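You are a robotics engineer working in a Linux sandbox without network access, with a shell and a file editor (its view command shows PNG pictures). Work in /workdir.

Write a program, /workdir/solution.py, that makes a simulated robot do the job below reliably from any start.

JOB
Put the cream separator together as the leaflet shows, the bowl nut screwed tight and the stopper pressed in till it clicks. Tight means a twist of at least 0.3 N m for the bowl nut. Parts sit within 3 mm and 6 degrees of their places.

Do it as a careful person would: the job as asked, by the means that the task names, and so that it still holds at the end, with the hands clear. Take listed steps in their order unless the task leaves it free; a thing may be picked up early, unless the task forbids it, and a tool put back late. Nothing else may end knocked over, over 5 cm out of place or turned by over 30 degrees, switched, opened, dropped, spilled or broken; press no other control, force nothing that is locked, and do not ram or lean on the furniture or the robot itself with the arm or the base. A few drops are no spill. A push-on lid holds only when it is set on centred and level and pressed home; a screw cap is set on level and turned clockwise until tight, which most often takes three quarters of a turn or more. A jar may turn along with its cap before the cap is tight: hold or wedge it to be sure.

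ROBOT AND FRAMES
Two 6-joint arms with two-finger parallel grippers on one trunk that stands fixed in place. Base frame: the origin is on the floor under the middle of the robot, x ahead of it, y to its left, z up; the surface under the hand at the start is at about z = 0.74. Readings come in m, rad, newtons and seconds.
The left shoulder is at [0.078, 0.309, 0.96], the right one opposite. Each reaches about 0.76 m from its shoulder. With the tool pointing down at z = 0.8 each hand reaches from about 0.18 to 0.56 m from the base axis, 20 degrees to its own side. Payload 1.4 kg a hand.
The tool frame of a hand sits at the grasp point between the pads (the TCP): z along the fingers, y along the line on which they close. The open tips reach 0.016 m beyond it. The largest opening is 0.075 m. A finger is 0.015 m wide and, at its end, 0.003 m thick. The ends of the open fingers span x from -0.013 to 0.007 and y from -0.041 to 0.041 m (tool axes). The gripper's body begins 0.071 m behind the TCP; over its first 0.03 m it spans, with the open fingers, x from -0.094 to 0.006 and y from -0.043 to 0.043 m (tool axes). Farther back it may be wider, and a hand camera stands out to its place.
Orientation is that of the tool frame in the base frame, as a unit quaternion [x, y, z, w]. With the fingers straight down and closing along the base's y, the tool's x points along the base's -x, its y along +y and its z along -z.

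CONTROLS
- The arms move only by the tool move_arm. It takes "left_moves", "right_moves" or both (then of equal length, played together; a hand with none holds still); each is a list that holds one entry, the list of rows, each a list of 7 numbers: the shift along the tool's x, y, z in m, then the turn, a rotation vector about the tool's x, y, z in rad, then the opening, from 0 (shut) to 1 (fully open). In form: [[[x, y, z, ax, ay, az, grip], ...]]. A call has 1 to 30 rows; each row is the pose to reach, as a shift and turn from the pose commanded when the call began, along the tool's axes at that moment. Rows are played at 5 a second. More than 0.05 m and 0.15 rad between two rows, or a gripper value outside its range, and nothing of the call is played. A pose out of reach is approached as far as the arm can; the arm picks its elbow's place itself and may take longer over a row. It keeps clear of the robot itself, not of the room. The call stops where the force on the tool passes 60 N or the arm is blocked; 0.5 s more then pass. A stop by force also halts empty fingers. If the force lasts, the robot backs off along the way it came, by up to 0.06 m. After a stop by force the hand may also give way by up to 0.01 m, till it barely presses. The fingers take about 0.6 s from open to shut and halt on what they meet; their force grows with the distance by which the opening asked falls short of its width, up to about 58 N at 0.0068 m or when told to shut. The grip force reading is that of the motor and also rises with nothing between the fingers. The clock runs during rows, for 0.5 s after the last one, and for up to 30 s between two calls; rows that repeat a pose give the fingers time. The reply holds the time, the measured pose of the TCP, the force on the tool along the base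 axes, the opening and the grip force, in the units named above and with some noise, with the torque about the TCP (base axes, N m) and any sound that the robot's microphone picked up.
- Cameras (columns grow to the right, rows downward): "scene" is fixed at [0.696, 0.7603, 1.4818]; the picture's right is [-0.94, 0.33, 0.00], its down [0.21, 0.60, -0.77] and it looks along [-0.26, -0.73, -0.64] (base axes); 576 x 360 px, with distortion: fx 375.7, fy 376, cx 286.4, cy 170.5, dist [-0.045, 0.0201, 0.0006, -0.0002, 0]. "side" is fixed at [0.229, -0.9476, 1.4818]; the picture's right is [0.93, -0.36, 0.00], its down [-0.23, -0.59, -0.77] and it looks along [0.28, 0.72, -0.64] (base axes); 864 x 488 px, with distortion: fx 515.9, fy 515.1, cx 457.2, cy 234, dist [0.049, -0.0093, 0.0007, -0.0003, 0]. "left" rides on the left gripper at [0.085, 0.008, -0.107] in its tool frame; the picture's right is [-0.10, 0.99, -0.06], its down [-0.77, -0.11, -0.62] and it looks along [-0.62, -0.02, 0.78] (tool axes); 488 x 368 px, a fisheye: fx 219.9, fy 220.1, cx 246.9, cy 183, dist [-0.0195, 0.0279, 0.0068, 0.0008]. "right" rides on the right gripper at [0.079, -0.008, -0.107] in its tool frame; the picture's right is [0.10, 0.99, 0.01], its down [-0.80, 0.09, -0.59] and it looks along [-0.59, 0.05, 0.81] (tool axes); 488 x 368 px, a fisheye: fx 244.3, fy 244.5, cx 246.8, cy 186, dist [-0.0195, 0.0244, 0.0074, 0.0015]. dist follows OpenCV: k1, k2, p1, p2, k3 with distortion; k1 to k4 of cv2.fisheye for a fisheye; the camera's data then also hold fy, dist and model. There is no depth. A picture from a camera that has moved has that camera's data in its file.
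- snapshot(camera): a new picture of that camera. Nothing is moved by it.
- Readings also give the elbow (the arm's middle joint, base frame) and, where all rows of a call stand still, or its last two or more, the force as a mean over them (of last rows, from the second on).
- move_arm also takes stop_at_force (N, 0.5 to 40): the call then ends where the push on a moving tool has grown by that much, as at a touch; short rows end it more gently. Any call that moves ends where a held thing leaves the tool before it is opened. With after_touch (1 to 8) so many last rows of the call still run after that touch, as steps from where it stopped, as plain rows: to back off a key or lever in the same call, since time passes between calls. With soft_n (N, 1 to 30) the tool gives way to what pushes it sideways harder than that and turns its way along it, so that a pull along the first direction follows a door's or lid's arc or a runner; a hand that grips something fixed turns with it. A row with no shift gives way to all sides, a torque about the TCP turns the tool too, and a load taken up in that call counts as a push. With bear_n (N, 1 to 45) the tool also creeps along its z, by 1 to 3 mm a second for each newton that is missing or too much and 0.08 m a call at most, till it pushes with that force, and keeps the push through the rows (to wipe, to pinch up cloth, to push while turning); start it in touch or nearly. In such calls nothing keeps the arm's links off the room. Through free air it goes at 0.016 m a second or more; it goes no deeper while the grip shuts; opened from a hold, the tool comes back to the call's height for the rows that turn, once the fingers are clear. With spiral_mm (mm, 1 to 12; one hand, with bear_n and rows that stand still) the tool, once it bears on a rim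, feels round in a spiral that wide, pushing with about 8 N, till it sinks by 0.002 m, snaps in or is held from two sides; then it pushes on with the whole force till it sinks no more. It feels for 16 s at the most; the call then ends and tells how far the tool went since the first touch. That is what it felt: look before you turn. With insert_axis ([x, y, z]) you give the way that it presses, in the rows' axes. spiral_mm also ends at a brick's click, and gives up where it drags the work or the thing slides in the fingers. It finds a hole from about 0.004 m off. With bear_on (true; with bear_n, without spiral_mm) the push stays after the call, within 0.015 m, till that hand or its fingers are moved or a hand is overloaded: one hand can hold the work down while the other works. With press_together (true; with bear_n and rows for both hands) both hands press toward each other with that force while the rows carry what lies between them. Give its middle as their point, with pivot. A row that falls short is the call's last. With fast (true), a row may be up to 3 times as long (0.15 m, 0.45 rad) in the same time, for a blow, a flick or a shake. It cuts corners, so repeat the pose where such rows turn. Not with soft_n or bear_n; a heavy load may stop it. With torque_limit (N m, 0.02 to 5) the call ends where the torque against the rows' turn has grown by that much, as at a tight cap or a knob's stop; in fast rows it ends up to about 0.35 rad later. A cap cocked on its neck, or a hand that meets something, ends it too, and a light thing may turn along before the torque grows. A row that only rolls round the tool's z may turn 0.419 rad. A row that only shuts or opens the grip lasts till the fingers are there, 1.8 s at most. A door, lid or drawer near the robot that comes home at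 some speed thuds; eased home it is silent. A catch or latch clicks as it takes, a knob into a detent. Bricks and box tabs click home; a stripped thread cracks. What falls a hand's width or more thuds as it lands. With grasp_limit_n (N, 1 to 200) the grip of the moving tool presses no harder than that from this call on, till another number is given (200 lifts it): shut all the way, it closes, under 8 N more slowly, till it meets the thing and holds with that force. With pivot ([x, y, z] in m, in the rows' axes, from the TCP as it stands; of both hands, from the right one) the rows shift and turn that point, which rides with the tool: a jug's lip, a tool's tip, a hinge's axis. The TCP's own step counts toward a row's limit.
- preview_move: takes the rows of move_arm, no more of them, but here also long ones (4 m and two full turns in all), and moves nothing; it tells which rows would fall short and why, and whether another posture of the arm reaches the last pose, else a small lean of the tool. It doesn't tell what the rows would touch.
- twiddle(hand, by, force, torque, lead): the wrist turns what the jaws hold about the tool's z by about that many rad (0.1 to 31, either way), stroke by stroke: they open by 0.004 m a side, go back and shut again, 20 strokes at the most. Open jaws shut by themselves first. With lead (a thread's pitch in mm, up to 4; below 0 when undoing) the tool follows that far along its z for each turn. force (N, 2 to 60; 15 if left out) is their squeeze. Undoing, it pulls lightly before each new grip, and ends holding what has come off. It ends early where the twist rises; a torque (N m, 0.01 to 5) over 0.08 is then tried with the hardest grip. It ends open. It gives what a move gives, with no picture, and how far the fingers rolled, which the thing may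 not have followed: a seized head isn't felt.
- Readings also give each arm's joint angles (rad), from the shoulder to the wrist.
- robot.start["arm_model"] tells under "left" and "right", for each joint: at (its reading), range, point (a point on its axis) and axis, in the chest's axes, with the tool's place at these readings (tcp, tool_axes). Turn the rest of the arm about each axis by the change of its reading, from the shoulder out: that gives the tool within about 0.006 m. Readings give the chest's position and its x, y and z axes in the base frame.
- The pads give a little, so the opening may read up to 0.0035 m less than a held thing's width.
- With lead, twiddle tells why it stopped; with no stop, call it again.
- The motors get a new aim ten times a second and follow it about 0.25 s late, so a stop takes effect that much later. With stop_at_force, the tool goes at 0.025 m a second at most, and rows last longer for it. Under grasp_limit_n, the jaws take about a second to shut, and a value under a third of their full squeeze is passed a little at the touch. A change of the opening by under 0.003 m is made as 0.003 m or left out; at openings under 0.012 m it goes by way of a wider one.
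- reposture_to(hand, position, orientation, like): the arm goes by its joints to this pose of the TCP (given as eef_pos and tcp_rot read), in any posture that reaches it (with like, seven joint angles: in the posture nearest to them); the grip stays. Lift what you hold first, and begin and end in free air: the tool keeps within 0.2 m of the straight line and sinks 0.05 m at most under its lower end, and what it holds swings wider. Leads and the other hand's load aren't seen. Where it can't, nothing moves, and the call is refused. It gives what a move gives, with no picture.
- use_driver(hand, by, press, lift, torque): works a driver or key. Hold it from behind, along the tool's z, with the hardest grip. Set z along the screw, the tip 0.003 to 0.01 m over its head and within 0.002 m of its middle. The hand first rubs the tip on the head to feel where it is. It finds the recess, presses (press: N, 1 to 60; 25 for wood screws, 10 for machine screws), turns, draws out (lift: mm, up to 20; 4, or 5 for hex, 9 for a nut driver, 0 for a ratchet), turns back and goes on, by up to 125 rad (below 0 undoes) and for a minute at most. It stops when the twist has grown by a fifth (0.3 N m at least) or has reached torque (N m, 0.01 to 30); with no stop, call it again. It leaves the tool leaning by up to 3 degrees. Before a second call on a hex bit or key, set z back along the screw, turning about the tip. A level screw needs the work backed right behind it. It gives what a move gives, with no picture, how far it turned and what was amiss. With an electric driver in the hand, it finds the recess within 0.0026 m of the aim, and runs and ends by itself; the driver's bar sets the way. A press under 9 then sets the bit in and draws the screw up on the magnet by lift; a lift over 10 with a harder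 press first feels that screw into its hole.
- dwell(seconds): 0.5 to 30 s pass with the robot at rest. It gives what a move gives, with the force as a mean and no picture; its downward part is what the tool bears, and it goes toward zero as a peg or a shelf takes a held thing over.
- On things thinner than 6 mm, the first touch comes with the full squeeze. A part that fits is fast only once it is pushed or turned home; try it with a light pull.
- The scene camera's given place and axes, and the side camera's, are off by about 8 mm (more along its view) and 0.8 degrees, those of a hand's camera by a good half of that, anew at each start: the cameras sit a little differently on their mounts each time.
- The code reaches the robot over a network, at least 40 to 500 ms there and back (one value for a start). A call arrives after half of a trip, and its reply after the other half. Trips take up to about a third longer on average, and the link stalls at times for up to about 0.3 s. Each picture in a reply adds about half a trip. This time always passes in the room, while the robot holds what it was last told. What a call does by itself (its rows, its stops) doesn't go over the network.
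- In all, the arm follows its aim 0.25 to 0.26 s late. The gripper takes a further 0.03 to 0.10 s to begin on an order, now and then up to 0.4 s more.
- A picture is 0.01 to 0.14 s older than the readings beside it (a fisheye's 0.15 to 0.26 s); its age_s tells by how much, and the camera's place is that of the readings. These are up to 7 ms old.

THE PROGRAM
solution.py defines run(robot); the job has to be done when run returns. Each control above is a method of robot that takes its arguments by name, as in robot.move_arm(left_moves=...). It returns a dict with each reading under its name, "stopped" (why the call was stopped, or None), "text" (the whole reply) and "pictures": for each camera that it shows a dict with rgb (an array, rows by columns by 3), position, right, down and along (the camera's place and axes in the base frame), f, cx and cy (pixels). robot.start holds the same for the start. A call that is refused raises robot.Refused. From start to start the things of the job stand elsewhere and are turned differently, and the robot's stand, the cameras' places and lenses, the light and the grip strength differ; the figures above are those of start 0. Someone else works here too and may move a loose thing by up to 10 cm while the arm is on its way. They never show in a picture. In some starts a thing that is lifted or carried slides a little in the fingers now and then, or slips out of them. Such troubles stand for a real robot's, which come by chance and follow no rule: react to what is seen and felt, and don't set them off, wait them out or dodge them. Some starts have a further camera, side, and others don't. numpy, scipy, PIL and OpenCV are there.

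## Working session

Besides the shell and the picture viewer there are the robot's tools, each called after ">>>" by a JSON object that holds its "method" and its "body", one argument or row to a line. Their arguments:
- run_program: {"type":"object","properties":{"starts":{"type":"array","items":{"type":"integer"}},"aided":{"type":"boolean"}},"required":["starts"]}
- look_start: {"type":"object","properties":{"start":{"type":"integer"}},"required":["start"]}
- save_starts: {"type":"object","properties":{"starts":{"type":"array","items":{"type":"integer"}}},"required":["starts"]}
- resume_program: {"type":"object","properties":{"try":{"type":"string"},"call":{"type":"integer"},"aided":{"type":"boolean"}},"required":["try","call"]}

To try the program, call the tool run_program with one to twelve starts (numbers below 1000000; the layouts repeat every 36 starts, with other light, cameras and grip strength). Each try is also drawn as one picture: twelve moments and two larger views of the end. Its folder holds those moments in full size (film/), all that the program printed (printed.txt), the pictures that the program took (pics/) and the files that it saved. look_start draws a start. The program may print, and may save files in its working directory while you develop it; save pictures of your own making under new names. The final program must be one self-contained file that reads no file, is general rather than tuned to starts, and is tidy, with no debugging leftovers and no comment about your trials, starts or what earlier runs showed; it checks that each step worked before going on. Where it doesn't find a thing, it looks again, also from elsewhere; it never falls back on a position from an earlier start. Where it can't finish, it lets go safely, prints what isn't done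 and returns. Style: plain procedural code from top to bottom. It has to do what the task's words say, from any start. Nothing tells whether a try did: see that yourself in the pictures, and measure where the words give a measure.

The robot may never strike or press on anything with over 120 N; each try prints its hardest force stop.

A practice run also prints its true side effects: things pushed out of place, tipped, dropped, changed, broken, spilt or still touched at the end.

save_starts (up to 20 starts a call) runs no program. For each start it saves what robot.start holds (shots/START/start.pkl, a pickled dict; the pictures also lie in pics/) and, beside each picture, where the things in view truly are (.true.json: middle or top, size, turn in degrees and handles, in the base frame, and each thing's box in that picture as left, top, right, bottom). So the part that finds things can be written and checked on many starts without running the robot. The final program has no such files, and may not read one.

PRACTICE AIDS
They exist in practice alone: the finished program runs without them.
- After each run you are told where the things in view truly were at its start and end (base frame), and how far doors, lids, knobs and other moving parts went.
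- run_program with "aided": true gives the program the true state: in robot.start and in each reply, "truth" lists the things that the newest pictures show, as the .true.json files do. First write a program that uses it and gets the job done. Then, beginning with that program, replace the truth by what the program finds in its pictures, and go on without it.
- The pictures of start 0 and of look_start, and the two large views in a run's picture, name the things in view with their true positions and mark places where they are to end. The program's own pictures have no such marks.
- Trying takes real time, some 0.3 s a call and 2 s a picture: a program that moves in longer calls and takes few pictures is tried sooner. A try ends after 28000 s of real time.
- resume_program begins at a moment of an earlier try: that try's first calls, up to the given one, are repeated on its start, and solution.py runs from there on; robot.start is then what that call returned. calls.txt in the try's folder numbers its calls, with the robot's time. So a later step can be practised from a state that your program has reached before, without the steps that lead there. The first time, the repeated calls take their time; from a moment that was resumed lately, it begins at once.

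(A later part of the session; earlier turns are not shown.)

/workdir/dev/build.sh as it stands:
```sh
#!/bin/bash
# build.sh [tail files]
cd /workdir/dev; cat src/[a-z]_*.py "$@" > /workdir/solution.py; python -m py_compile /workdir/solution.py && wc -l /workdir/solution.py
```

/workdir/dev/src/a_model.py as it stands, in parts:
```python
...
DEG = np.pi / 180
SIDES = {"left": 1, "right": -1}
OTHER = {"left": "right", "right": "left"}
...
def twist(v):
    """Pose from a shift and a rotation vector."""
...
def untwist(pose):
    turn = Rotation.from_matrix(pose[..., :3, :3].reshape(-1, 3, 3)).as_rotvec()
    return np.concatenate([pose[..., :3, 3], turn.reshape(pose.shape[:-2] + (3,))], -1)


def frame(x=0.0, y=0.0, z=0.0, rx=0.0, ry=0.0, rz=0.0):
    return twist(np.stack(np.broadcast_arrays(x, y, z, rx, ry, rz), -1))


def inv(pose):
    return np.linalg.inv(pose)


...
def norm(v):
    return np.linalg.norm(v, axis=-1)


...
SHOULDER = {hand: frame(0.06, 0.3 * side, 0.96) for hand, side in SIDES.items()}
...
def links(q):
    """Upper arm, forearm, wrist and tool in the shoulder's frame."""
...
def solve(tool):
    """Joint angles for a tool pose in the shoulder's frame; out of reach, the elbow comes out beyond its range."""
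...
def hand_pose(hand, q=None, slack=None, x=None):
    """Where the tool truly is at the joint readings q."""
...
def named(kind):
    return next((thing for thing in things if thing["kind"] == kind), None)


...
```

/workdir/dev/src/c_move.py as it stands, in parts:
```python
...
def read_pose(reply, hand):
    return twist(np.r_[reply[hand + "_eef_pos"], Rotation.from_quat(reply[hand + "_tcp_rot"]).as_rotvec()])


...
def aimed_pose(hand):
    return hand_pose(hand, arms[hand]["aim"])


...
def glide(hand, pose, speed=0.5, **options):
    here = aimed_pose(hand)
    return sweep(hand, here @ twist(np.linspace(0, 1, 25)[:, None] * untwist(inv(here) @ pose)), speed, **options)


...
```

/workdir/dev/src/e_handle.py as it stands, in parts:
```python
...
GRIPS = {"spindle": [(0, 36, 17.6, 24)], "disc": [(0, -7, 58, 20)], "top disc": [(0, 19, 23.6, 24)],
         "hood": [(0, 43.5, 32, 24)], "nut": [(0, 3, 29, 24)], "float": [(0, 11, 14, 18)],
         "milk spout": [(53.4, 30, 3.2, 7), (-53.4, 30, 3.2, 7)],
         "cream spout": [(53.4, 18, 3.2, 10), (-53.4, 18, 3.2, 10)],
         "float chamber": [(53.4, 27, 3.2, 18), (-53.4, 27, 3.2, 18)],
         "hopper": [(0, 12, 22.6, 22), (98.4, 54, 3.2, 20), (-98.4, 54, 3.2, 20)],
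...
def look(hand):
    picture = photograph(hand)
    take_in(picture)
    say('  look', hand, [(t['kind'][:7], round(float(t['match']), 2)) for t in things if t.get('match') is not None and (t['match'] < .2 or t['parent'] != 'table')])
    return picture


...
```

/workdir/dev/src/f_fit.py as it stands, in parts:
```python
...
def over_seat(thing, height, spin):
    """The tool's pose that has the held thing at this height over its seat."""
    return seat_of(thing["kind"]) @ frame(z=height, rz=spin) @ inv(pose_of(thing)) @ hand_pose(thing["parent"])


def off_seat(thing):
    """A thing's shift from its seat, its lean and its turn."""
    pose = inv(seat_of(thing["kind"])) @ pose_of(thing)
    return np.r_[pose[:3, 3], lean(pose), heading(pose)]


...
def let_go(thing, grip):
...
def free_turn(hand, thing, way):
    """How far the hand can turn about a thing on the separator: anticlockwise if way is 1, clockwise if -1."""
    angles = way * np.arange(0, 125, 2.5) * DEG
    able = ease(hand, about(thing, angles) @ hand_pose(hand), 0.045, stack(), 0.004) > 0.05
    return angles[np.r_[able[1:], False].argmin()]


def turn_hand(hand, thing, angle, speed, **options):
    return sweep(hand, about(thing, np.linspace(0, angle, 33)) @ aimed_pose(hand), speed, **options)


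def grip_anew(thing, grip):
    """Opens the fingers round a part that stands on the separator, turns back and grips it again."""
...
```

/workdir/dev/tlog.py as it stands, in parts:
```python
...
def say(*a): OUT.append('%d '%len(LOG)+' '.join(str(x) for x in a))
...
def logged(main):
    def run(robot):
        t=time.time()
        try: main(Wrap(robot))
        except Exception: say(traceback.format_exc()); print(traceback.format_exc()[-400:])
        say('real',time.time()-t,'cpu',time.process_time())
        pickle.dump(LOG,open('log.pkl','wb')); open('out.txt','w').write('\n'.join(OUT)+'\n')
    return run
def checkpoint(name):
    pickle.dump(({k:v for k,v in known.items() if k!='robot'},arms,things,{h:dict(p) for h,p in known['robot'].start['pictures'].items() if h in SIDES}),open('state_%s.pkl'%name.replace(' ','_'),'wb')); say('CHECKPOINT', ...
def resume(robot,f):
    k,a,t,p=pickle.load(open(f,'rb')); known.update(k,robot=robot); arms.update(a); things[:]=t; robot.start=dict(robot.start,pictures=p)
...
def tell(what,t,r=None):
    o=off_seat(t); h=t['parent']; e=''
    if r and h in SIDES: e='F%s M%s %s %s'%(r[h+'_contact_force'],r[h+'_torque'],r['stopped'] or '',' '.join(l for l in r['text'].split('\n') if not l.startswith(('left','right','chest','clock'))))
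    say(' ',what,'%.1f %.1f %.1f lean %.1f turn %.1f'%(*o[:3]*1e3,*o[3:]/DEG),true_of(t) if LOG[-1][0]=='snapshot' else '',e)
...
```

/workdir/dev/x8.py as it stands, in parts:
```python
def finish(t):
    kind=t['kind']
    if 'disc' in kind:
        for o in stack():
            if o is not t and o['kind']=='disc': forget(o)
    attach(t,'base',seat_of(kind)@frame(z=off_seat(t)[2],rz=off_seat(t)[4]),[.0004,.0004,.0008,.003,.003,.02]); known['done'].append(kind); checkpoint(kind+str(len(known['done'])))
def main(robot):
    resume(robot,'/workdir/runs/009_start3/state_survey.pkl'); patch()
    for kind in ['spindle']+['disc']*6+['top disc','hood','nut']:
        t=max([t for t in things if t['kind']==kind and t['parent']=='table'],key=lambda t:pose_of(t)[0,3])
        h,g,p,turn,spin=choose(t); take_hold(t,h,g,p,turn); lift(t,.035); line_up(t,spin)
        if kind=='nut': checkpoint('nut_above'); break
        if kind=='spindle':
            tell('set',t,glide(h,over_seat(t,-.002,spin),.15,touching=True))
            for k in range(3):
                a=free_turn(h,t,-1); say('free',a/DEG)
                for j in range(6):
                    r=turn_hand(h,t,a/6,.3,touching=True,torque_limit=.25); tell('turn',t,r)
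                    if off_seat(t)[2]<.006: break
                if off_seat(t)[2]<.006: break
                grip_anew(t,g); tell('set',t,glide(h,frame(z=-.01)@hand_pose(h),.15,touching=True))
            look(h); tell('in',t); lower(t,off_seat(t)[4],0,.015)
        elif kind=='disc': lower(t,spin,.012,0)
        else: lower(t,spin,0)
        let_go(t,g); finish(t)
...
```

>>> {"method": "resume_program", "body": {
  "try": "009_start3",
  "call": 34,
  "aided": true
}}

```text
start 3: the program ran to its end; ended at 433 s after 250 calls; force stops 0; side effects: sep nut is still touched; picture: runs/011_start3/film.png
truly, at the start (base frame, m): bowl spindle middle [0.357, -0.136, 0.783], turned 57.0 degrees; cone disc middle [0.302, 0.41, 0.784], turned -96.0 degrees; cone disc middle [0.293, 0.327, 0.784], turned -96.0 degrees; cone disc middle [0.285, 0.244, 0.784], turned -96.0 degrees; cone disc middle [0.276, 0.16, 0.784], turned -96.0 degrees; cone disc middle [0.39, 0.401, 0.784], turned -96.0 degrees; cone disc middle [0.381, 0.318, 0.784], turned -96.0 degrees; brass top disc middle [0.372, 0.234, 0.79], turned -96.0 degrees; bowl hood middle [0.385, -0.218, 0.775], turned 140.0 degrees; white milk spout middle [0.237, -0.363, 0.773], turned -70.0 degrees; yellow cream spout middle [0.559, 0.357, 0.763], turned 38.0 degrees; float chamber middle [0.537, 0.12, 0.772], turned 63.0 degrees; blue float middle [0.554, 0.004, 0.76], turned -130.0 degrees; milk hopper middle [0.563, -0.259, 0.79], turned -175.0 degrees; bowl nut middle [0.234, -0.158, 0.754], turned 88.0 degrees; black stopper middle [0.363, 0.151, 0.816], turned -96.0 degrees
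truly, at the end (base frame, m): bowl spindle middle [0.423, -0.005, 0.886], turned 84.0 degrees; cone disc middle [0.423, -0.006, 0.871], turned -81.0 degrees; cone disc middle [0.423, -0.006, 0.874], turned 121.0 degrees; cone disc middle [0.423, -0.005, 0.877], turned -121.0 degrees; cone disc middle [0.423, -0.006, 0.88], turned -129.0 degrees; cone disc middle [0.423, -0.006, 0.865], turned -102.0 degrees; cone disc middle [0.423, -0.006, 0.868], turned -81.0 degrees; brass top disc middle [0.423, -0.006, 0.89], turned -122.0 degrees; bowl hood middle [0.423, -0.005, 0.883], turned 171.0 degrees; white milk spout middle [0.237, -0.363, 0.773], turned -70.0 degrees; yellow cream spout middle [0.559, 0.357, 0.763], turned 38.0 degrees; float chamber middle [0.537, 0.12, 0.772], turned 63.0 degrees; blue float middle [0.554, 0.004, 0.76], turned -130.0 degrees; milk hopper middle [0.563, -0.259, 0.79], turned -175.0 degrees; bowl nut middle [0.424, -0.006, 0.934], turned -180.0 degrees; black stopper middle [0.363, 0.151, 0.816], turned -96.0 degrees
```

```bash
cd /workdir; grep -v ' look ' runs/011_start3/out.txt | cut -c1-200
```

```text
1 choose spindle [(0.33, 'l', 0, 20, 75), (0.38, 'r', 0, 20, 60)]
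3 pick spindle right 0.6401771981679325 [ 4.5 -1.8 -3.9  2.9  2.6  7. ]
6  down 0.6070022928138185 [-0.7 -1.9 -2.7  1.5 -4.8 -1.8]
8  settled [-0.3 -0.8 -0.   0.6 -0.5 -1.3]
9  shut 0.0179 57.9 18.634479764436577
11  lifted 0.5417666144089284 [-0.   0.2  0.6  4.2 -4.7  1.3] 0.0179 T(355 -139 778 yaw 57 tilt 1)
13   above 2.8 0.1 30.8 lean 0.3 turn 59.8 T(426 -5 879 yaw 111 tilt 0) 
17   other -0.3 0.9 21.5 lean 0.3 turn 60.1 T(423 -4 869 yaw 112 tilt 0) 
18   own -0.3 0.8 21.5 lean 0.2 turn 60.1 T(423 -4 869 yaw 112 tilt 0) 
19   entry -0.2 -0.2 15.6 lean 0.3 turn 59.7  
20   set 0.2 -0.3 10.2 lean 0.6 turn 60.2  F[0.8, -0.6, 4.7] M[-0.08, 0.04, 0.0]  
20 free -122.50000000000001
21   turn -0.1 -0.5 2.3 lean 0.5 turn 40.0  F[-1.8, -0.9, -0.2] M[-0.03, 0.05, 0.04]  
22   in 0.1 -0.0 3.4 lean 0.6 turn 39.9 T(423 -5 851 yaw 91 tilt 0) 
23   lowered 0.3 0.2 2.5 lean 0.6 turn 39.9  F[-0.4, 0.1, 3.5] M[-0.05, 0.06, -0.01]  
24   lowered 0.3 0.0 2.2 lean 0.9 turn 40.0  F[-2.3, -2.2, 4.8] M[-0.14, 0.17, 0.0]  
29   released -0.2 -0.1 2.4 lean 0.8 turn 40.0 T(423 -5 850 yaw 91 tilt 0) 
29 CHECKPOINT spindle1 call 28
29 choose disc [(0.3, 'l', 0, 35, 0), (0.0, 'r', 0, 45, 45)]
31 pick disc left 0.5472355762685355 [-2.9  2.6  2.9 -2.7  0.9  1.6]
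34  down 0.5427442399536944 [-1.5  1.8 -3.   2.1  0.1  6.7]
37  settled [-0.  -0.1  0.2 -1.9  0.3 -5.3]
38  shut 0.0589 58.5 61.2345728414845
40  lifted 0.5777099109805474 [ 1.5 -1.1 -0.2  2.5 -7.5 -0.4] 0.0589 T(389 401 808 yaw -95 tilt 0)
43   above -0.8 1.0 80.5 lean 2.1 turn 0.0 T(421 -3 935 yaw -100 tilt 2) 
46   other -1.3 -0.6 58.4 lean 0.4 turn -0.1 T(421 -6 914 yaw -100 tilt 0) 
47   own -1.3 -1.0 58.4 lean 0.4 turn -0.1 T(421 -6 914 yaw -100 tilt 0) 
50   entry -0.6 0.1 51.8 lean 0.2 turn -0.0  
51   lowered 0.8 -0.9 45.8 lean 0.5 turn -0.0  F[-0.8, 0.5, 0.7] M[0.04, 0.0, 0.0]  
52   wiggled 0.2 0.6 42.9 lean 0.1 turn 0.1  F[-0.9, 0.5, -1.1] M[-0.02, 0.0, 0.01]  
53   lowered 1.3 -0.2 16.4 lean 0.5 turn 0.1  F[-0.2, -0.5, 1.2] M[0.02, 0.01, 0.01]  
54   wiggled 1.6 0.1 14.8 lean 0.4 turn -0.0  F[-1.1, 1.8, -0.8] M[0.01, -0.02, -0.01]  
59   released 0.2 -0.1 0.5 lean 0.3 turn 0.0 T(424 -6 856 yaw -101 tilt 0) 
59 CHECKPOINT disc2 call 58
59 choose disc [(0.33, 'l', 0, 35, 22), (0.0, 'r', 0, 35, 45)]
61 pick disc left 0.4399594511258423 [-1.8 -1.6  0.4 -3.6 -3.5  6.7]
63  down 0.4335822504537658 [-1.1  1.1 -1.7 -0.7 -0.8  4.5]
64  settled [-0.1 -0.4  0.2  1.5  1.  -2.7]
65  shut 0.0589 57.3 61.19395177209496
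67  lifted 0.4117140229712573 [-0.9  1.9  0.1 49.1 24.5  1.5] 0.0589 T(379 317 808 yaw -95 tilt 0)
69   above 0.9 1.0 78.5 lean 2.2 turn 22.5 T(424 -5 935 yaw -79 tilt 3) 
71   other 0.7 -0.9 54.7 lean 0.6 turn 22.8 T(424 -7 913 yaw -79 tilt 1) 
72   own 0.9 -1.2 54.5 lean 0.8 turn 22.8 T(424 -7 913 yaw -79 tilt 1) 
75   entry 0.1 0.2 48.4 lean 0.1 turn 22.6  
76   lowered 0.1 0.6 40.1 lean 0.4 turn 22.7  F[0.1, 0.3, 1.2] M[0.01, 0.0, -0.03]  
77   lowered 0.1 0.2 14.2 lean 0.4 turn 22.6  F[0.9, 0.5, -0.8] M[-0.03, 0.04, 0.0]  
82   released 0.4 0.5 0.9 lean 0.7 turn 22.8 T(423 -5 859 yaw -80 tilt 0) 
82 CHECKPOINT disc3 call 81
82 choose disc [(0.32, 'l', 0, 35, 22), (0.0, 'r', 0, 35, 45)]
84 pick disc left 0.44160986424670523 [-0.8  0.5  0.3 -2.5 -2.3  6.3]
86  down 0.5012336918449698 [-0.6 -1.4 -1.4 -2.3 -2.3 -1.5]
87  settled [-0.1  0.1  0.5  1.7 -2.9 -0.5]
88  shut 0.0589 58.5 61.167246034848745
90  lifted 0.4323047318227027 [ 0.6 -1.  -0.4 10.9 10.   0.4] 0.0589 T(304 411 808 yaw -96 tilt 0)
92   above 1.8 0.6 77.0 lean 1.2 turn 22.9 T(424 -4 939 yaw -79 tilt 0) 
95   other -1.0 -0.2 53.0 lean 0.3 turn 22.5 T(422 -5 914 yaw -79 tilt 1) 
96   own -0.7 -0.1 52.8 lean 0.2 turn 22.5 T(422 -5 914 yaw -79 tilt 1) 
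97   entry -0.2 -0.2 46.5 lean 0.3 turn 22.6  
98   lowered 0.2 0.2 35.5 lean 0.4 turn 22.3  F[-0.1, 0.5, 1.0] M[0.01, 0.03, 0.01]  
99   lowered 1.0 0.3 12.4 lean 0.5 turn 22.5  F[0.1, -0.3, 1.3] M[0.01, 0.02, -0.01]  
104   released 0.9 0.2 1.4 lean 0.9 turn 22.2 T(424 -5 863 yaw -80 tilt 0) 
104 CHECKPOINT disc4 call 103
104 choose disc [(0.22, 'l', 0, 30, -135), (0.09, 'r', 0, 45, -22)]
106 pick disc left 0.4483244264354307 [ 1.2 -1.2  0.5  3.9  8.8  4.9]
108  down 0.46999092375376267 [-0.7 -1.2 -2.7  1.3 -1.  -5.1]
109  settled [ 0.1  1.1 -0.2 -1.2  0.3 -0.8]
110  shut 0.0585 58.2 61.15012452799034
112  lifted 0.4538922821786531 [ -0.   -0.1  -0.  -22.4  -3.1   0.2] 0.0585 T(294 327 808 yaw -96 tilt 0)
114   above -0.1 1.5 71.2 lean 0.2 turn -135.1 T(423 -4 935 yaw 123 tilt 1) 
116   other 0.2 -1.6 49.1 lean 0.3 turn -135.0 T(423 -7 913 yaw 123 tilt 1) 
117   own 0.1 -1.3 49.0 lean 0.1 turn -135.0 T(423 -7 913 yaw 123 tilt 1) 
118   entry -0.2 0.5 43.4 lean 0.4 turn -134.8  
119   lowered 0.2 0.0 32.5 lean 0.2 turn -135.0  F[0.8, -1.0, 0.5] M[-0.01, 0.01, 0.0]  
120   lowered 0.8 0.2 12.8 lean 0.3 turn -134.9  F[-0.6, 0.0, 0.8] M[0.05, 0.01, 0.03]  
125   released 0.2 0.4 1.6 lean 0.7 turn -134.9 T(423 -5 866 yaw 123 tilt 0) 
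125 CHECKPOINT disc5 call 124
125 choose disc [(0.22, 'l', 0, 25, 75), (0.31, 'r', 0, 30, -15)]
128 pick disc right 0.508230142707934 [-3.6  0.5 -1.8 -4.8 -5.8  1.5]
131  down 0.49597515117356594 [-0.4  0.2 -2.2 -1.8  4.8 -0. ]
134  settled [ 3.9 -1.2  2.6  1.9  5.5  1.8]
135  shut 0.0597 57.7 61.09172044224494
137  lifted 0.5077674784668159 [  0.2   0.6   0.5 -11.1   1.9   2.2] 0.0597 T(288 244 810 yaw -96 tilt 0)
139   above 2.0 0.8 68.5 lean 0.5 turn -14.8 T(424 -6 935 yaw -117 tilt 0) 
142   other -2.4 -0.1 47.2 lean 0.1 turn -14.7 T(420 -6 914 yaw -117 tilt 1) 
143   own -3.2 0.1 46.7 lean 0.2 turn -14.7 T(420 -6 914 yaw -117 tilt 1) 
146   entry 0.1 -0.8 40.5 lean 0.1 turn -15.2  
147   lowered 0.3 0.5 30.9 lean 0.1 turn -14.8  F[-0.1, 0.2, 0.3] M[-0.02, 0.04, -0.01]  
148   lowered -0.1 0.2 12.8 lean 0.1 turn -14.7  F[-0.3, -0.9, 0.9] M[0.0, 0.01, 0.0]  
153   released -0.3 -0.5 1.7 lean 0.8 turn -14.6 T(423 -6 869 yaw -118 tilt 0) 
153 CHECKPOINT disc6 call 152
153 choose disc [(0.32, 'l', 0, 15, 97), (0.35, 'r', 0, 15, -30)]
155 pick disc right 0.5806402244736811 [ -3.7   1.5  -4.    9.6 -12.6  -9.6]
158  down 0.5144806026180626 [-0.2  0.1 -2.9 -3.2  2.6  1.7]
159  settled [-0.6  0.4  0.1  2.1  2.5 -2.1]
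160  shut 0.0597 57.4 61.061303317523915
162  lifted 0.5071097313665586 [ 0.   0.9 -0.8 10.7 -6.7  1.1] 0.0597 T(276 159 803 yaw -96 tilt 1)
165   above -1.3 1.8 68.1 lean 1.0 turn -29.9 T(423 -4 939 yaw -132 tilt 1) 
169   other -0.0 0.2 40.9 lean 0.3 turn -30.0 T(424 -6 910 yaw -132 tilt 2) 
170   own -0.1 0.1 40.6 lean 0.2 turn -30.0 T(424 -6 910 yaw -132 tilt 2) 
171   entry -0.1 -0.2 37.5 lean 0.2 turn -30.0  
172   lowered 0.0 0.1 27.6 lean 0.1 turn -30.0  F[2.1, 0.7, -0.1] M[0.01, 0.02, 0.02]  
173   lowered 0.2 -0.1 12.8 lean 0.1 turn -30.0  F[-0.3, 1.1, 1.2] M[0.0, 0.01, 0.03]  
178   released -0.6 -0.2 2.0 lean 0.9 turn -30.1 T(423 -6 872 yaw -129 tilt 0) 
178 CHECKPOINT disc7 call 177
178 choose top disc [(0.4, 'l', 0, 20, -23), (0.28, 'r', 0, 35, -22)]
180 pick top disc left 0.5949818561685777 [ 0.1 -1.7  0.7  2.8 -3.7  3.7]
182  down 0.6023338266950801 [-1.7  0.3 -2.4  0.2 -0.7  6.2]
183  settled [ 0.7 -0.1 -0.1  0.4  2.9 -6.2]
184  shut 0.0239 58.1 24.840168123834605
186  lifted 0.6821767650912467 [ 0.6 -0.2  0.6 -6.4  0.1  2. ] 0.0239 T(370 235 805 yaw -94 tilt 1)
189   above -0.5 1.1 64.9 lean 0.5 turn -22.7 T(423 -5 938 yaw -123 tilt 0) 
192   other -0.4 -0.7 38.4 lean 0.1 turn -22.7 T(423 -7 912 yaw -123 tilt 1) 
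193   own -0.8 -0.8 38.4 lean 0.1 turn -22.8 T(423 -7 912 yaw -123 tilt 1) 
196   entry -0.9 -0.0 33.4 lean 0.3 turn -22.6  
197   lowered 0.4 -0.6 16.2 lean 0.3 turn -22.3  F[2.1, -1.0, -1.0] M[0.0, 0.0, -0.01]  
198   lowered 1.3 -0.6 0.3 lean 0.6 turn -22.2  F[1.7, -1.2, 3.8] M[-0.01, 0.11, -0.04]  
203   released 0.4 -0.9 1.1 lean 1.3 turn -22.1 T(424 -7 875 yaw -122 tilt 0) 
203 CHECKPOINT top disc8 call 202
203 choose hood [(0.3, 'l', 0, 35, 22), (0.4, 'r', 0, 20, 38)]
205 pick hood right 0.6013118147433144 [-1.8  0.6 -0.7  1.1 -4.4 -6.3]
207  down 0.6124399791861029 [-1.7 -0.9 -2.7  2.5 -4.5  1.8]
209  settled [-0.8  0.3  0.2 -1.  -3.   1.9]
210  shut 0.0327 57.8 33.685097831265
212  lifted 0.6246645534455585 [  0.7  -0.    0.   -1.8 -12.9   0.9] 0.0327 T(383 -219 778 yaw 140 tilt 1)
215   above 0.6 -1.0 80.6 lean 1.0 turn 37.3 T(425 -6 935 yaw 171 tilt 1) 
218   other -0.8 -0.3 27.8 lean 0.5 turn 37.5 T(423 -6 882 yaw 172 tilt 1) 
219   own -1.0 -0.3 27.8 lean 0.5 turn 37.5 T(423 -6 882 yaw 172 tilt 1) 
220   entry 0.1 -0.5 25.7 lean 0.1 turn 37.3  
221   lowered 0.8 0.8 7.6 lean 0.6 turn 37.7  F[1.3, 0.7, 0.9] M[-0.06, 0.03, 0.0]  
222   lowered 1.6 2.5 6.1 lean 1.7 turn 37.6  F[-0.4, 0.1, 6.8] M[-0.17, 0.1, 0.01]  
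223   wiggled 0.9 3.1 6.2 lean 1.7 turn 37.9  F[-0.8, -0.7, 3.1] M[-0.07, -0.03, -0.05]  
224   wiggled 1.3 2.7 6.0 lean 1.7 turn 37.7  F[-0.3, -0.5, 3.7] M[-0.1, 0.07, -0.04]  
226   wiggled 1.5 3.7 0.2 lean 1.4 turn 37.6  F[-0.3, -0.7, 1.9] M[0.05, -0.01, -0.02]  
231   released 0.5 1.2 0.8 lean 0.4 turn 37.5 T(424 -5 855 yaw 172 tilt 0) 
231 CHECKPOINT hood9 call 230
231 choose nut [(0.34, 'l', 0, 20, 97), (0.16, 'r', 0, 25, -60)]
234 pick nut left 0.7749870410472997 [ 0.1  0.6 -1.1 -2.1 -4.1  4.3]
236  down 0.7055738085455344 [-0.9 -0.3 -1.8  1.4 -2.2  2.7]
238  settled [0.2 0.3 0.8 5.1 3.4 2.7]
239  shut 0.0293 58.2 30.518122744300516
241  lifted 0.7931593285081683 [ -0.   -1.3  -0.2 -27.4  -2.1  -0.4] 0.0293 T(234 -155 778 yaw 88 tilt 0)
243   above -1.9 -1.6 29.7 lean 0.3 turn 97.4 T(421 -7 941 yaw 180 tilt 2) 
247   other 0.4 0.7 22.4 lean 0.2 turn 97.6 T(423 -5 933 yaw 180 tilt 1) 
248   own 0.4 0.8 22.4 lean 0.1 turn 97.6 T(423 -5 933 yaw 180 tilt 1) 
251   entry 1.2 -0.8 17.3 lean 0.6 turn 97.5  
251 CHECKPOINT nut_above call 250
251 real 530.5846152305603 cpu 29.79348356
```

```bash
cd /workdir/dev; cat > q4.py <<'E'
exec(open('rp.py').read())
def jac(q):
    T=links(np.vstack([q,q+1e-6*np.eye(6)]))[-1]
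    return np.c_[(T[1:,:3,3]-T[0,:3,3]),Rotation.from_matrix(T[1:,:3,:3]@T[0,:3,:3].T).as_rotvec()].T/1e-6
X=[];Y=[]
for run in (10,11):
  L=cm.log(run,3); C={h:inv(SHOULDER[h])@read_pose(L[0][2],h) for h in SIDES}; last={}
  for i,e in enumerate(L):
    if e[0]!='move_arm': continue
    h='left' if 'left_moves' in e[1] else 'right'; r=e[2]
    t=[l for l in r['text'].split('\n') if not l.startswith(('left','right','chest','clock'))]
    if t: print(run,i,t)
    C[h]=C[h]@twist(e[1][h+'_moves'][0][-1][:6]); T=inv(SHOULDER[h])@read_pose(r,h); q=solve(T); d=solve(C[h])-q
    tau=jac(q).T@np.r_[r[h+'_contact_force'],r[h+'_torque']]
    if run==11 and (125<i<136 or 219<i<228): print(i,h,(C[h][:3,3]-T[:3,3])*1e3,(d*1e3).round(1),tau.round(2),q.round(2))
    if h in last and norm(q-last[h][0])<.15 and not t: X.append(d-last[h][1]); Y.append(tau-last[h][2])
    last[h]=q,d,tau
X=np.array(X);Y=np.array(Y)
for j in range(6):
    w=np.ones(len(X))
    for _ in range(20): k=-(w*X[:,j])@Y[:,j]/((w*X[:,j])@X[:,j]); res=Y[:,j]+k*X[:,j]; w=1/(1+(res/np.median(abs(res))/3)**2)
    print(j,k,np.median(abs(res)),X[:,j].std())
E
python q4.py
```

```text
126 right [-5.2336 -0.0221 -3.6982] [  8.5  -5.3  23.7 -15.6  -0.9  -0.1] [-0.69  0.55  0.95  0.79 -0.17  0.1 ] [ 1.22  1.04  0.87  0.64 -0.07 -0.21]
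128 right [-5.0161  0.5723  0.3542] [  8.7 -12.9  24.8 -15.8  -1.5  -0.7] [ 0.24 -0.55 -0.56 -0.35  0.1  -0.03] [ 1.22  1.04  0.89  0.64 -0.07 -0.21]
129 right [-5.079   0.1698 -3.9155] [  9.1  -4.8  25.8 -22.2  -3.6  -1.1] [-0.1  -0.83 -1.56 -1.25  0.02 -0.05] [ 1.22  1.09  0.96  0.52 -0.07 -0.21]
131 right [-4.1949  1.0609  0.2985] [ 6.3 -5.1  9.6 -6.4  3.  -1.9] [-0.33  0.22  0.25  0.16 -0.12  0.05] [ 1.22  1.09  0.98  0.49 -0.08 -0.21]
132 right [-2.8238 -0.5088 -0.9301] [ 2.3 -4.5 11.5 -4.8  6.6 -0.3] [-0.13 -0.07  0.3   0.34 -0.04 -0.01] [ 1.21  1.09  0.96  0.51 -0.08 -0.22]
133 right [-2.8973  1.0134  1.9903] [ 3.5 -4.3  0.7  2.5  7.   4.2] [-0.13 -0.62 -1.22 -0.98 -0.05 -0.04] [ 1.21  1.09  0.98  0.5  -0.08 -0.22]
134 right [-3.8973  0.6134 -0.5097] [  6.4  -6.9  16.8 -12.6  -0.3  -3. ] [ 0.19  0.04 -0.05 -0.08  0.06 -0.05] [ 1.21  1.09  0.96  0.51 -0.07 -0.21]
135 right [-2.4779  1.2798  6.9042] [  2.5 -17.9  10.8  -3.9   9.    4.7] [ 0.16  0.27 -0.32 -0.51  0.06 -0.02] [ 1.21  1.06  0.88  0.63 -0.07 -0.21]
220 right [-1.3246  3.1961  2.9407] [  5.9 -12.3  11.3 -15.    3.4   0.8] [-0.14 -0.38 -0.58 -0.33 -0.07  0.02] [0.69 0.56 1.3  0.86 0.05 0.06]
221 right [ -1.4391   2.5519 -12.787 ] [  4.4  16.8  22.6 -29.7   5.7   2.8] [ 0.17 -2.87 -1.88 -0.17  0.03  0.01] [0.69 0.55 1.33 0.83 0.05 0.06]
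222 right [ 0.407   2.746  -8.3314] [  2.2  10.   18.3 -30.2   5.1   1. ] [-0.06 -1.34 -0.68  0.08 -0.07 -0.02] [0.69 0.55 1.33 0.83 0.05 0.06]
223 right [ -0.3469   2.3176 -11.3405] [  0.2  17.1  16.9 -26.3  12.5   3.4] [-0.13 -1.53 -0.9   0.02 -0.06 -0.02] [0.69 0.55 1.34 0.83 0.04 0.06]
224 right [ 0.9181  8.1482 -3.9176] [  9.6   2.4  17.5 -44.6   5.2  -4.9] [-0.7  -0.19  0.61  0.71 -0.23  0.08] [0.7  0.59 1.29 0.86 0.04 0.05]
225 right [-1.0531  1.3124 -5.5307] [  1.7   5.6  12.7 -15.1   6.9   5.6] [-0.18 -0.87 -0.45  0.01 -0.03 -0.02] [0.69 0.56 1.34 0.81 0.05 0.05]
226 right [0.7769 2.3996 4.0882] [  1.3 -12.9   9.2 -17.3   5.2   2.6] [ 0.1   0.48  0.26 -0.01  0.03 -0.02] [0.69 0.55 1.35 0.81 0.05 0.05]
227 right [-1.6231  1.4996  2.1882] [  3.4 -11.9  12.4 -10.8   3.5   0.3] [ 0.2  -0.58 -0.82 -0.48  0.07 -0.02] [0.69 0.55 1.35 0.8  0.05 0.05]
0 33.1484220305774 0.2288141132299233 0.0028286560325381078
1 49.09555255537542 0.3249462455318083 0.0072328348467747584
2 34.79517564562895 0.42856206297987703 0.007840144660980467
3 5.9159786713955205 0.2748207577481921 0.008764953525363245
4 -4.403704741693392 0.08869120125444727 0.003396563744724238
5 2.055639057046567 0.0318746931254051 0.003990220382595803
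```

```bash
cd /workdir/dev; cat > q5.py <<'E'
exec(open('rp.py').read())
np.set_printoptions(precision=1)
for run,R in ((10,range(61,66)),(11,[129,131,132,133,134,143,144,145,248,249,250])):
  L=cm.log(run,3)
  for i in R:
    e=L[i]
    if e[0]!='move_arm': continue
    h='left' if 'left_moves' in e[1] else 'right'; r=e[2]; a=e[3][1][h]; b=L[min(i+1,len(L)-1)][3][1][h]
    c=solve(links(a['q']+a['lag'])[-1]@twist(e[1][h+'_moves'][0][-1][:6]))-a['q']-a['lag']; q=solve(inv(SHOULDER[h])@read_pose(r,h))
    print(i,len(e[1][h+'_moves'][0]),'want',(c+a['lag']-b['lag'])*1e3,'cmd',c*1e3,'got',(q-a['q'])*1e3, r[h+'_joint angles'])
E
python q5.py
```

```text
62 3 want [-13.1   6.7  17.9 -17.   -4.   -5.1] cmd [ -9.1  -0.1  13.1 -17.   -4.   -1.7] got [ -6.8   1.8  13.5 -16.8  -0.7  -5.1] [1.201, 1.087, 0.0, 0.972, 0.494, 1.576, 0.093]
63 3 want [  9.8 -15.3 -10.2  -2.7  -0.1   6.9] cmd [ 9.8 -8.5 -5.4 -0.1 -0.1  6.9] got [ 4.9 -5.4 -4.6 -2.1  1.   2.8] [1.204, 1.086, 0.0, 0.962, 0.497, 1.576, 0.089]
64 3 want [ 1.  10.6  8.7  4.6 -1.1  0.7] cmd [ 1.  10.6  8.7  4.6 -1.1  0.7] got [  2.7   5.4  20.5 -12.8  -2.6   5.1] [1.208, 1.091, 0.0, 0.983, 0.485, 1.576, 0.086]
65 2 want [ 4.   6.8  4.8  0.  -3.2 -0. ] cmd [ 0.  0. -0.  0. -0. -0.] got [ 0.2  4.1 -9.3 12.7 -3.  -1.5] [1.208, 1.094, 0.0, 0.972, 0.497, 1.58, 0.087]
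129 8 want [   1.8   50.5   76.  -124.8   -1.4   -1.9] cmd [   1.8   50.5   76.  -124.8   -1.4   -1.9] got [   1.3   44.4   71.4 -117.     0.7   -1.5] [1.218, 1.086, 0.0, 0.958, 0.52, 1.646, 0.215]
131 2 want [  4.3   1.6  11.5 -15.4  -6.   -0. ] cmd [  0.3   1.6   6.7 -12.8  -2.8  -0. ] got [  3.2   2.3  22.5 -28.4  -9.4   0.8] [1.22, 1.089, 0.0, 0.981, 0.492, 1.653, 0.215]
132 3 want [-11.6  -0.2 -26.   21.1   9.9  -4.2] cmd [-11.6  -0.2 -21.2  18.5   9.9  -0.8] got [ -7.7  -1.1 -22.8  16.7   6.4  -2.3] [1.213, 1.087, 0.0, 0.955, 0.511, 1.649, 0.218]
133 3 want [ 0.   0.9 11.1 -3.4  0.3  5.1] cmd [ 0.   0.9 11.1 -3.4  0.3  5.1] got [ -1.2   0.8  21.8 -10.6  -0.1   0.6] [1.211, 1.087, 0.0, 0.977, 0.499, 1.648, 0.216]
134 2 want [ 0.   6.8  4.8 -2.6 -0.  -0. ] cmd [ 0.  0. -0.  0. -0. -0.] got [ -2.9   2.6 -16.1  15.1   7.3   7.2] [1.21, 1.091, 0.0, 0.963, 0.513, 1.642, 0.209]
143 3 want [-13.6  17.   15.6 -26.8   1.8  -4.1] cmd [-13.6  17.   10.8 -24.2   1.8  -0.7] got [ -8.4   4.9  14.3 -28.6   0.7  -8.4] [0.691, 0.396, 0.0, 1.63, 0.524, 1.564, 0.086]
144 3 want [-1.2 12.2 -8.3  6.9  4.3 14.5] cmd [-1.2  5.4 -8.3  6.9  1.1 11.1] got [-0.7  8.  -2.9  4.6  3.  11.8] [0.691, 0.403, 0.0, 1.628, 0.529, 1.562, 0.077]
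145 2 want [ -4.4 -16.2  -5.3   2.2  -8.4 -10.9] cmd [-0.4 -9.4 -0.5 -0.4 -5.2 -7.5] got [-1.1 -2.5 -0.5  1.8 -4.3 -6.2] [0.689, 0.403, 0.0, 1.625, 0.531, 1.564, 0.082]
248 3 want [ -5.7  -7.5  49.  -40.8   2.5   0.5] cmd [ -1.7  -7.5  44.2 -38.2  -0.7   0.5] got [ -3.8  -3.   49.9 -43.7   3.7   1.5] [0.721, 0.705, 0.0, 1.004, 1.164, 1.765, 0.735]
249 3 want [  9.9  -4.2 -10.8   8.3  -7.6  -4.5] cmd [  9.9  -4.2 -10.8   8.3  -7.6  -1.1] got [ 4.7  0.4 -1.2  1.6 -2.3 -2.3] [0.716, 0.703, 0.0, 1.005, 1.164, 1.763, 0.735]
250 3 want [ 1.1 -4.6 -4.8  4.  -2.1  4.6] cmd [ 1.1 -4.6 -4.8  4.  -2.1  4.6] got [ 1.3 -9.8 -5.8 -0.1 -2.1  1.6] [0.716, 0.695, 0.0, 0.998, 1.166, 1.759, 0.735]
```

```bash
cd /workdir/dev; python - <<'E'
s=open('x8.py').read(); open('tlog.py','a').write(s[:s.index('def main')])
E
cat > x9.py <<'E'
def main(robot):
    resume(robot,'/workdir/runs/011_start3/state_nut_above.pkl'); t=named('nut'); h=t['parent']; g=GRIPS['nut'][0]; spin=off_seat(t)[4]
    tell('set',t,glide(h,over_seat(t,-.002,spin),.15,touching=True)); look(OTHER[h]); tell('seen',t)
    for k in range(7):
        a=free_turn(h,t,-1); say('free',a/DEG)
        for j in range(4):
            r=turn_hand(h,t,a/4,.4,touching=True,torque_limit=.4); tell('turn',t,r)
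            if r['stopped']: break
        look(h); tell('seen',t); checkpoint('stroke%d'%k)
        if r['stopped']: break
        grip_anew(t,g); tell('set',t,glide(h,frame(z=-.01)@hand_pose(h),.15,touching=True))
    for j in range(12):
        r=turn_hand(h,t,-2*DEG,.2,touching=True,hold=3); tell('tight',t,r); say(untwist(inv(hand_pose(h))@aimed_pose(h))*1e3)
        if j%3==2: look(h); tell('seen',t)
    let_go(t,g); finish(t)
run=logged(main)
E
./build.sh tlog.py x9.py
```

```text
1386 /workdir/solution.py
```

>>> {"method": "resume_program", "body": {
  "try": "011_start3",
  "call": 284,
  "aided": true
}}

```text
start 3: the program ran to its end; ended at 659 s after 119 calls; force stops 0; side effects: sep nut is still touched; sep disc4 does not stay where it was left; sep disc2 does not stay where it was left; sep divider does not stay where it was left; sep disc6 does not stay where it was left; sep disc3 does not stay where it was left; picture: runs/012_start3/film.png
truly, at the start (base frame, m): bowl spindle middle [0.357, -0.136, 0.783], turned 57.0 degrees; cone disc middle [0.302, 0.41, 0.784], turned -96.0 degrees; cone disc middle [0.293, 0.327, 0.784], turned -96.0 degrees; cone disc middle [0.285, 0.244, 0.784], turned -96.0 degrees; cone disc middle [0.276, 0.16, 0.784], turned -96.0 degrees; cone disc middle [0.39, 0.401, 0.784], turned -96.0 degrees; cone disc middle [0.381, 0.318, 0.784], turned -96.0 degrees; brass top disc middle [0.372, 0.234, 0.79], turned -96.0 degrees; bowl hood middle [0.385, -0.218, 0.775], turned 140.0 degrees; white milk spout middle [0.237, -0.363, 0.773], turned -70.0 degrees; yellow cream spout middle [0.559, 0.357, 0.763], turned 38.0 degrees; float chamber middle [0.537, 0.12, 0.772], turned 63.0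 degrees; blue float middle [0.554, 0.004, 0.76], turned -130.0 degrees; milk hopper middle [0.563, -0.259, 0.79], turned -175.0 degrees; bowl nut middle [0.234, -0.158, 0.754], turned 88.0 degrees; black stopper middle [0.363, 0.151, 0.816], turned -96.0 degrees
truly, at the end (base frame, m): bowl spindle middle [0.419, -0.001, 0.9], turned 77.0 degrees; cone disc middle [0.419, -0.001, 0.885], turned -88.0 degrees; cone disc middle [0.419, -0.002, 0.888], turned 115.0 degrees; cone disc middle [0.419, -0.001, 0.891], turned -124.0 degrees; cone disc middle [0.419, -0.001, 0.894], turned -139.0 degrees; cone disc middle [0.419, -0.001, 0.879], turned -110.0 degrees; cone disc middle [0.419, -0.002, 0.882], turned -88.0 degrees; brass top disc middle [0.419, -0.002, 0.904], turned -126.0 degrees; bowl hood middle [0.352, -0.169, 0.775], turned 140.0 degrees; white milk spout middle [0.237, -0.363, 0.773], turned -70.0 degrees; yellow cream spout middle [0.559, 0.357, 0.763], turned 38.0 degrees; float chamber middle [0.537, 0.12, 0.772], turned 63.0 degrees; blue float middle [0.554, 0.004, 0.76], turned -130.0 degrees; milk hopper middle [0.563, -0.259, 0.79], turned -175.0 degrees; bowl nut middle [0.419, -0.002, 0.937], turned 53.0 degrees; black stopper middle [0.363, 0.151, 0.816], turned -96.0 degrees
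```

```bash
cd /workdir; grep -v ' look ' runs/012_start3/out.txt | cut -c1-260
```

```text
2   set -0.0 0.4 10.5 lean 1.1 turn 97.5  F[2.1, -1.5, 4.9] M[0.21, 0.12, 0.05]  
3   seen 0.0 0.4 10.8 lean 1.1 turn 97.5 T(423 -5 922 yaw 179 tilt 1) 
3 free -115.0
4   turn 0.1 -0.0 10.5 lean 0.9 turn 68.9  F[0.8, -1.5, 4.5] M[0.2, 0.07, 0.06]  
5   turn -0.0 0.9 10.3 lean 1.0 turn 40.3  F[0.1, -1.8, 4.1] M[0.14, 0.03, 0.05]  
6   turn -0.3 0.4 10.0 lean 1.0 turn 11.6  F[-2.2, 2.1, 1.6] M[0.09, 0.08, 0.04]  
7   turn -0.7 -0.5 9.7 lean 0.8 turn -17.0  F[-1.2, 1.7, 1.2] M[0.03, 0.07, 0.06]  
8   seen -0.4 -0.6 9.8 lean 0.8 turn -17.0 T(423 -5 921 yaw 65 tilt 0) 
8 CHECKPOINT stroke0 call 7
15 anew 122.50000000000001 0.0293 0.0293
16   set -2.9 0.2 13.1 lean 0.7 turn 105.7  F[1.5, -1.6, 3.8] M[0.16, 0.13, -0.02]  
16 free -122.50000000000001
17   turn -2.7 1.5 12.6 lean 1.0 turn 75.5  F[-1.7, 0.8, 0.6] M[0.1, 0.03, 0.08]  
18   turn -2.1 1.7 11.7 lean 1.2 turn 44.8  F[-0.3, -0.3, 1.9] M[0.12, -0.01, 0.07]  
19   turn -0.7 2.1 11.4 lean 1.2 turn 14.5  F[-8.1, 5.4, 0.2] M[0.0, 0.0, 0.06]  
20   turn -0.3 1.7 11.8 lean 1.5 turn -16.3  F[2.4, -1.7, 3.9] M[0.02, 0.12, 0.1]  
21   seen -0.4 1.4 11.2 lean 1.5 turn -16.2 T(422 -6 920 yaw -57 tilt 1) 
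21 CHECKPOINT stroke1 call 20
29 anew 122.50000000000001 0.0293 0.0289
30   set -2.0 -0.3 11.2 lean 0.6 turn 106.6  F[2.2, -1.2, 6.5] M[0.2, 0.15, -0.01]  
30 free -122.50000000000001
31   turn -2.3 -0.1 11.7 lean 0.9 turn 76.2  F[3.1, -4.3, 5.3] M[0.06, 0.04, -0.02]  
32   turn -1.6 0.3 11.3 lean 0.8 turn 46.0  F[0.4, 0.3, 4.0] M[0.0, 0.0, 0.01]  
33   turn -1.1 0.2 11.1 lean 0.8 turn 15.8  F[-2.2, 1.2, 2.0] M[-0.01, 0.11, 0.02]  
34   turn -0.2 0.8 10.8 lean 0.9 turn -15.4  F[-1.8, 1.8, 3.9] M[0.04, 0.1, 0.04]  
35   seen -0.3 1.1 9.9 lean 0.9 turn -15.4 T(423 -5 920 yaw -178 tilt 1) 
35 CHECKPOINT stroke2 call 34
43 anew 122.50000000000001 0.0289 0.0289
44   set -1.0 0.7 9.5 lean 0.7 turn 107.2  F[-1.4, 2.1, 1.3] M[0.11, 0.04, 0.01]  
44 free -122.50000000000001
45   turn -0.9 0.6 9.8 lean 0.9 turn 76.9  F[1.5, -1.4, 5.5] M[0.08, -0.02, 0.05]  
46   turn -1.5 0.5 9.4 lean 0.9 turn 46.7  F[0.5, 0.0, 3.9] M[-0.01, 0.05, 0.05]  
47   turn -1.4 0.5 9.0 lean 0.9 turn 16.1  F[-1.7, 1.2, 3.3] M[0.02, 0.14, 0.05]  
48   turn -0.9 0.3 9.1 lean 0.7 turn -14.4  F[1.4, -1.1, 3.8] M[0.0, 0.08, 0.04]  
49   seen -0.7 0.4 8.7 lean 0.6 turn -14.4 T(423 -5 919 yaw 60 tilt 1) 
49 CHECKPOINT stroke3 call 48
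56 anew 122.50000000000001 0.0289 0.0281
57   set -3.0 -0.5 10.9 lean 0.8 turn 108.4  F[1.7, -0.9, 3.8] M[0.16, 0.17, 0.04]  
57 free -122.50000000000001
58   turn -3.0 1.0 10.1 lean 1.2 turn 78.3  F[-0.1, 1.4, 1.9] M[0.03, 0.12, 0.05]  
59   turn -3.5 0.9 10.5 lean 1.2 turn 48.2  F[1.0, -0.2, 2.9] M[0.06, 0.15, 0.08]  
60   turn -3.0 1.3 10.2 lean 1.1 turn 17.4  F[-1.5, 1.1, 2.0] M[0.07, 0.17, 0.1]  
61   turn -2.0 1.5 9.8 lean 1.3 turn -13.1  F[-1.4, 1.4, 0.4] M[-0.01, 0.07, 0.01]  
62   seen -1.4 1.8 9.4 lean 1.4 turn -13.0 T(422 -6 918 yaw -62 tilt 1) 
62 CHECKPOINT stroke4 call 61
70 anew 122.50000000000001 0.0281 0.0281
71   set -2.5 -0.4 9.5 lean 0.7 turn 109.3  F[1.6, -1.7, 3.4] M[0.16, 0.1, 0.02]  
71 free -122.50000000000001
72   turn -2.0 0.6 8.9 lean 0.7 turn 79.2  F[0.9, -1.3, 3.7] M[0.19, 0.03, 0.02]  
73   turn -1.7 1.2 8.4 lean 1.3 turn 48.7  F[-1.1, 1.4, 2.6] M[0.06, -0.06, 0.02]  
74   turn -1.7 1.4 8.0 lean 1.6 turn 18.5  F[-1.6, 2.3, 2.4] M[0.08, 0.05, 0.04]  
75   turn -0.8 1.1 7.9 lean 1.7 turn -12.0  F[-2.0, 1.4, 1.7] M[-0.01, 0.05, 0.04]  
76   seen -0.5 0.8 7.7 lean 1.6 turn -11.9 T(423 -6 918 yaw 177 tilt 1) 
76 CHECKPOINT stroke5 call 75
84 anew 122.50000000000001 0.0281 0.0285
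85   set -0.1 0.0 6.2 lean 0.6 turn 110.7  F[2.0, -2.0, 5.4] M[0.06, 0.14, 0.03]  
85 free -122.50000000000001
86   turn -0.1 0.6 5.9 lean 0.7 turn 80.5  F[-1.7, 0.7, 0.8] M[0.07, -0.03, 0.04]  
87   turn -0.5 -0.3 5.8 lean 0.9 turn 50.2  F[-0.2, 0.2, 2.4] M[-0.01, -0.03, 0.05]  
88   turn -0.1 -0.1 5.6 lean 0.8 turn 19.4  F[-2.7, 2.6, 2.4] M[-0.03, 0.01, 0.02]  
89   turn 0.6 0.6 5.7 lean 0.9 turn -11.2  F[6.4, -4.9, 5.6] M[0.17, 0.15, 0.11]  
90   seen -0.3 -0.5 5.6 lean 1.0 turn -11.1 T(423 -5 917 yaw 56 tilt 0) 
90 CHECKPOINT stroke6 call 89
98 anew 122.50000000000001 0.0285 0.0
99   set -0.7 -0.5 0.3 lean 0.2 turn 111.6  F[0.2, -0.1, 2.8] M[-0.01, 0.06, -0.02]  
100   tight -0.6 0.1 0.2 lean 0.5 turn 110.0  F[0.5, -0.3, 1.1] M[0.0, -0.04, 0.04]  
100 [ 1.3 -0.3  2.7 -2.7  6.1  9.4]
101   tight -0.4 0.1 0.3 lean 0.5 turn 108.0  F[-0.7, -0.6, 0.0] M[0.02, 0.0, 0.01]  
101 [ 1.6 -0.3  2.7 -1.7  6.8  9.2]
102   tight -0.2 0.0 0.3 lean 0.7 turn 105.7  F[1.9, -1.8, 1.8] M[0.05, -0.02, 0.04]  
102 [ 1.8 -0.2  2.6 -7.3  7.   6.4]
103   seen 0.1 -0.2 0.2 lean 0.7 turn 105.7 T(423 -5 917 yaw 56 tilt 0) 
104   tight 0.0 -0.1 0.3 lean 0.5 turn 104.0  F[0.9, -1.6, 2.0] M[0.05, 0.0, 0.02]  
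104 [ 1.8 -0.1  2.7 -1.4  6.5  9.5]
105   tight 0.2 -0.1 0.2 lean 0.7 turn 101.9  F[0.7, -1.8, 2.2] M[0.05, 0.01, 0.07]  
105 [ 1.9 -0.2  2.6 -4.8  9.2  8.4]
106   tight -0.0 -0.3 0.3 lean 0.4 turn 100.0  F[1.0, -2.0, 1.8] M[0.07, 0.0, 0.0]  
106 [1.8 0.1 2.7 0.7 6.6 9.6]
107   seen 0.0 -0.3 0.3 lean 0.5 turn 100.1 T(423 -5 917 yaw 56 tilt 0) 
108   tight 0.1 0.0 0.3 lean 0.6 turn 98.1  F[0.6, -0.7, 1.9] M[-0.02, -0.01, 0.03]  
108 [ 1.8 -0.2  2.6 -0.2  9.5 10. ]
109   tight 0.2 0.1 0.3 lean 0.7 turn 95.7  F[0.4, -1.0, 2.8] M[0.08, 0.04, 0.03]  
109 [ 2.  -0.2  2.6 -4.2 10.7  5. ]
110   tight 0.1 -0.1 0.3 lean 0.5 turn 93.6  F[0.1, -0.8, 3.0] M[0.05, -0.02, 0.02]  
110 [ 2.  -0.   2.6 -3.6  6.2  3.2]
111   seen 0.3 -0.3 0.2 lean 0.5 turn 93.6 T(423 -5 917 yaw 56 tilt 0) 
112   tight 0.3 -0.2 0.1 lean 0.8 turn 91.8  F[0.6, -0.9, 1.6] M[0.07, 0.06, 0.04]  
112 [ 1.8  0.2  2.6 -2.  12.   5.1]
113   tight -0.0 -0.5 0.2 lean 0.5 turn 90.1  F[-0.4, -0.2, 1.1] M[0.03, -0.02, 0.03]  
113 [ 1.7  0.5  2.8 -2.2  5.3 11. ]
114   tight -0.0 -0.4 0.3 lean 0.6 turn 88.0  F[-0.7, -0.5, 1.3] M[0.04, 0.02, 0.03]  
114 [ 1.6  0.4  2.8 -1.4  9.4  9. ]
115   seen 0.0 -0.5 0.3 lean 0.6 turn 88.0 T(423 -5 917 yaw 56 tilt 0) 
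120   released 0.5 2.2 2.7 lean 1.6 turn 88.1 T(419 -2 930 yaw 53 tilt 1) 
120 CHECKPOINT nut10 call 119
120 real 1273.795336008072 cpu 7.489450593
```

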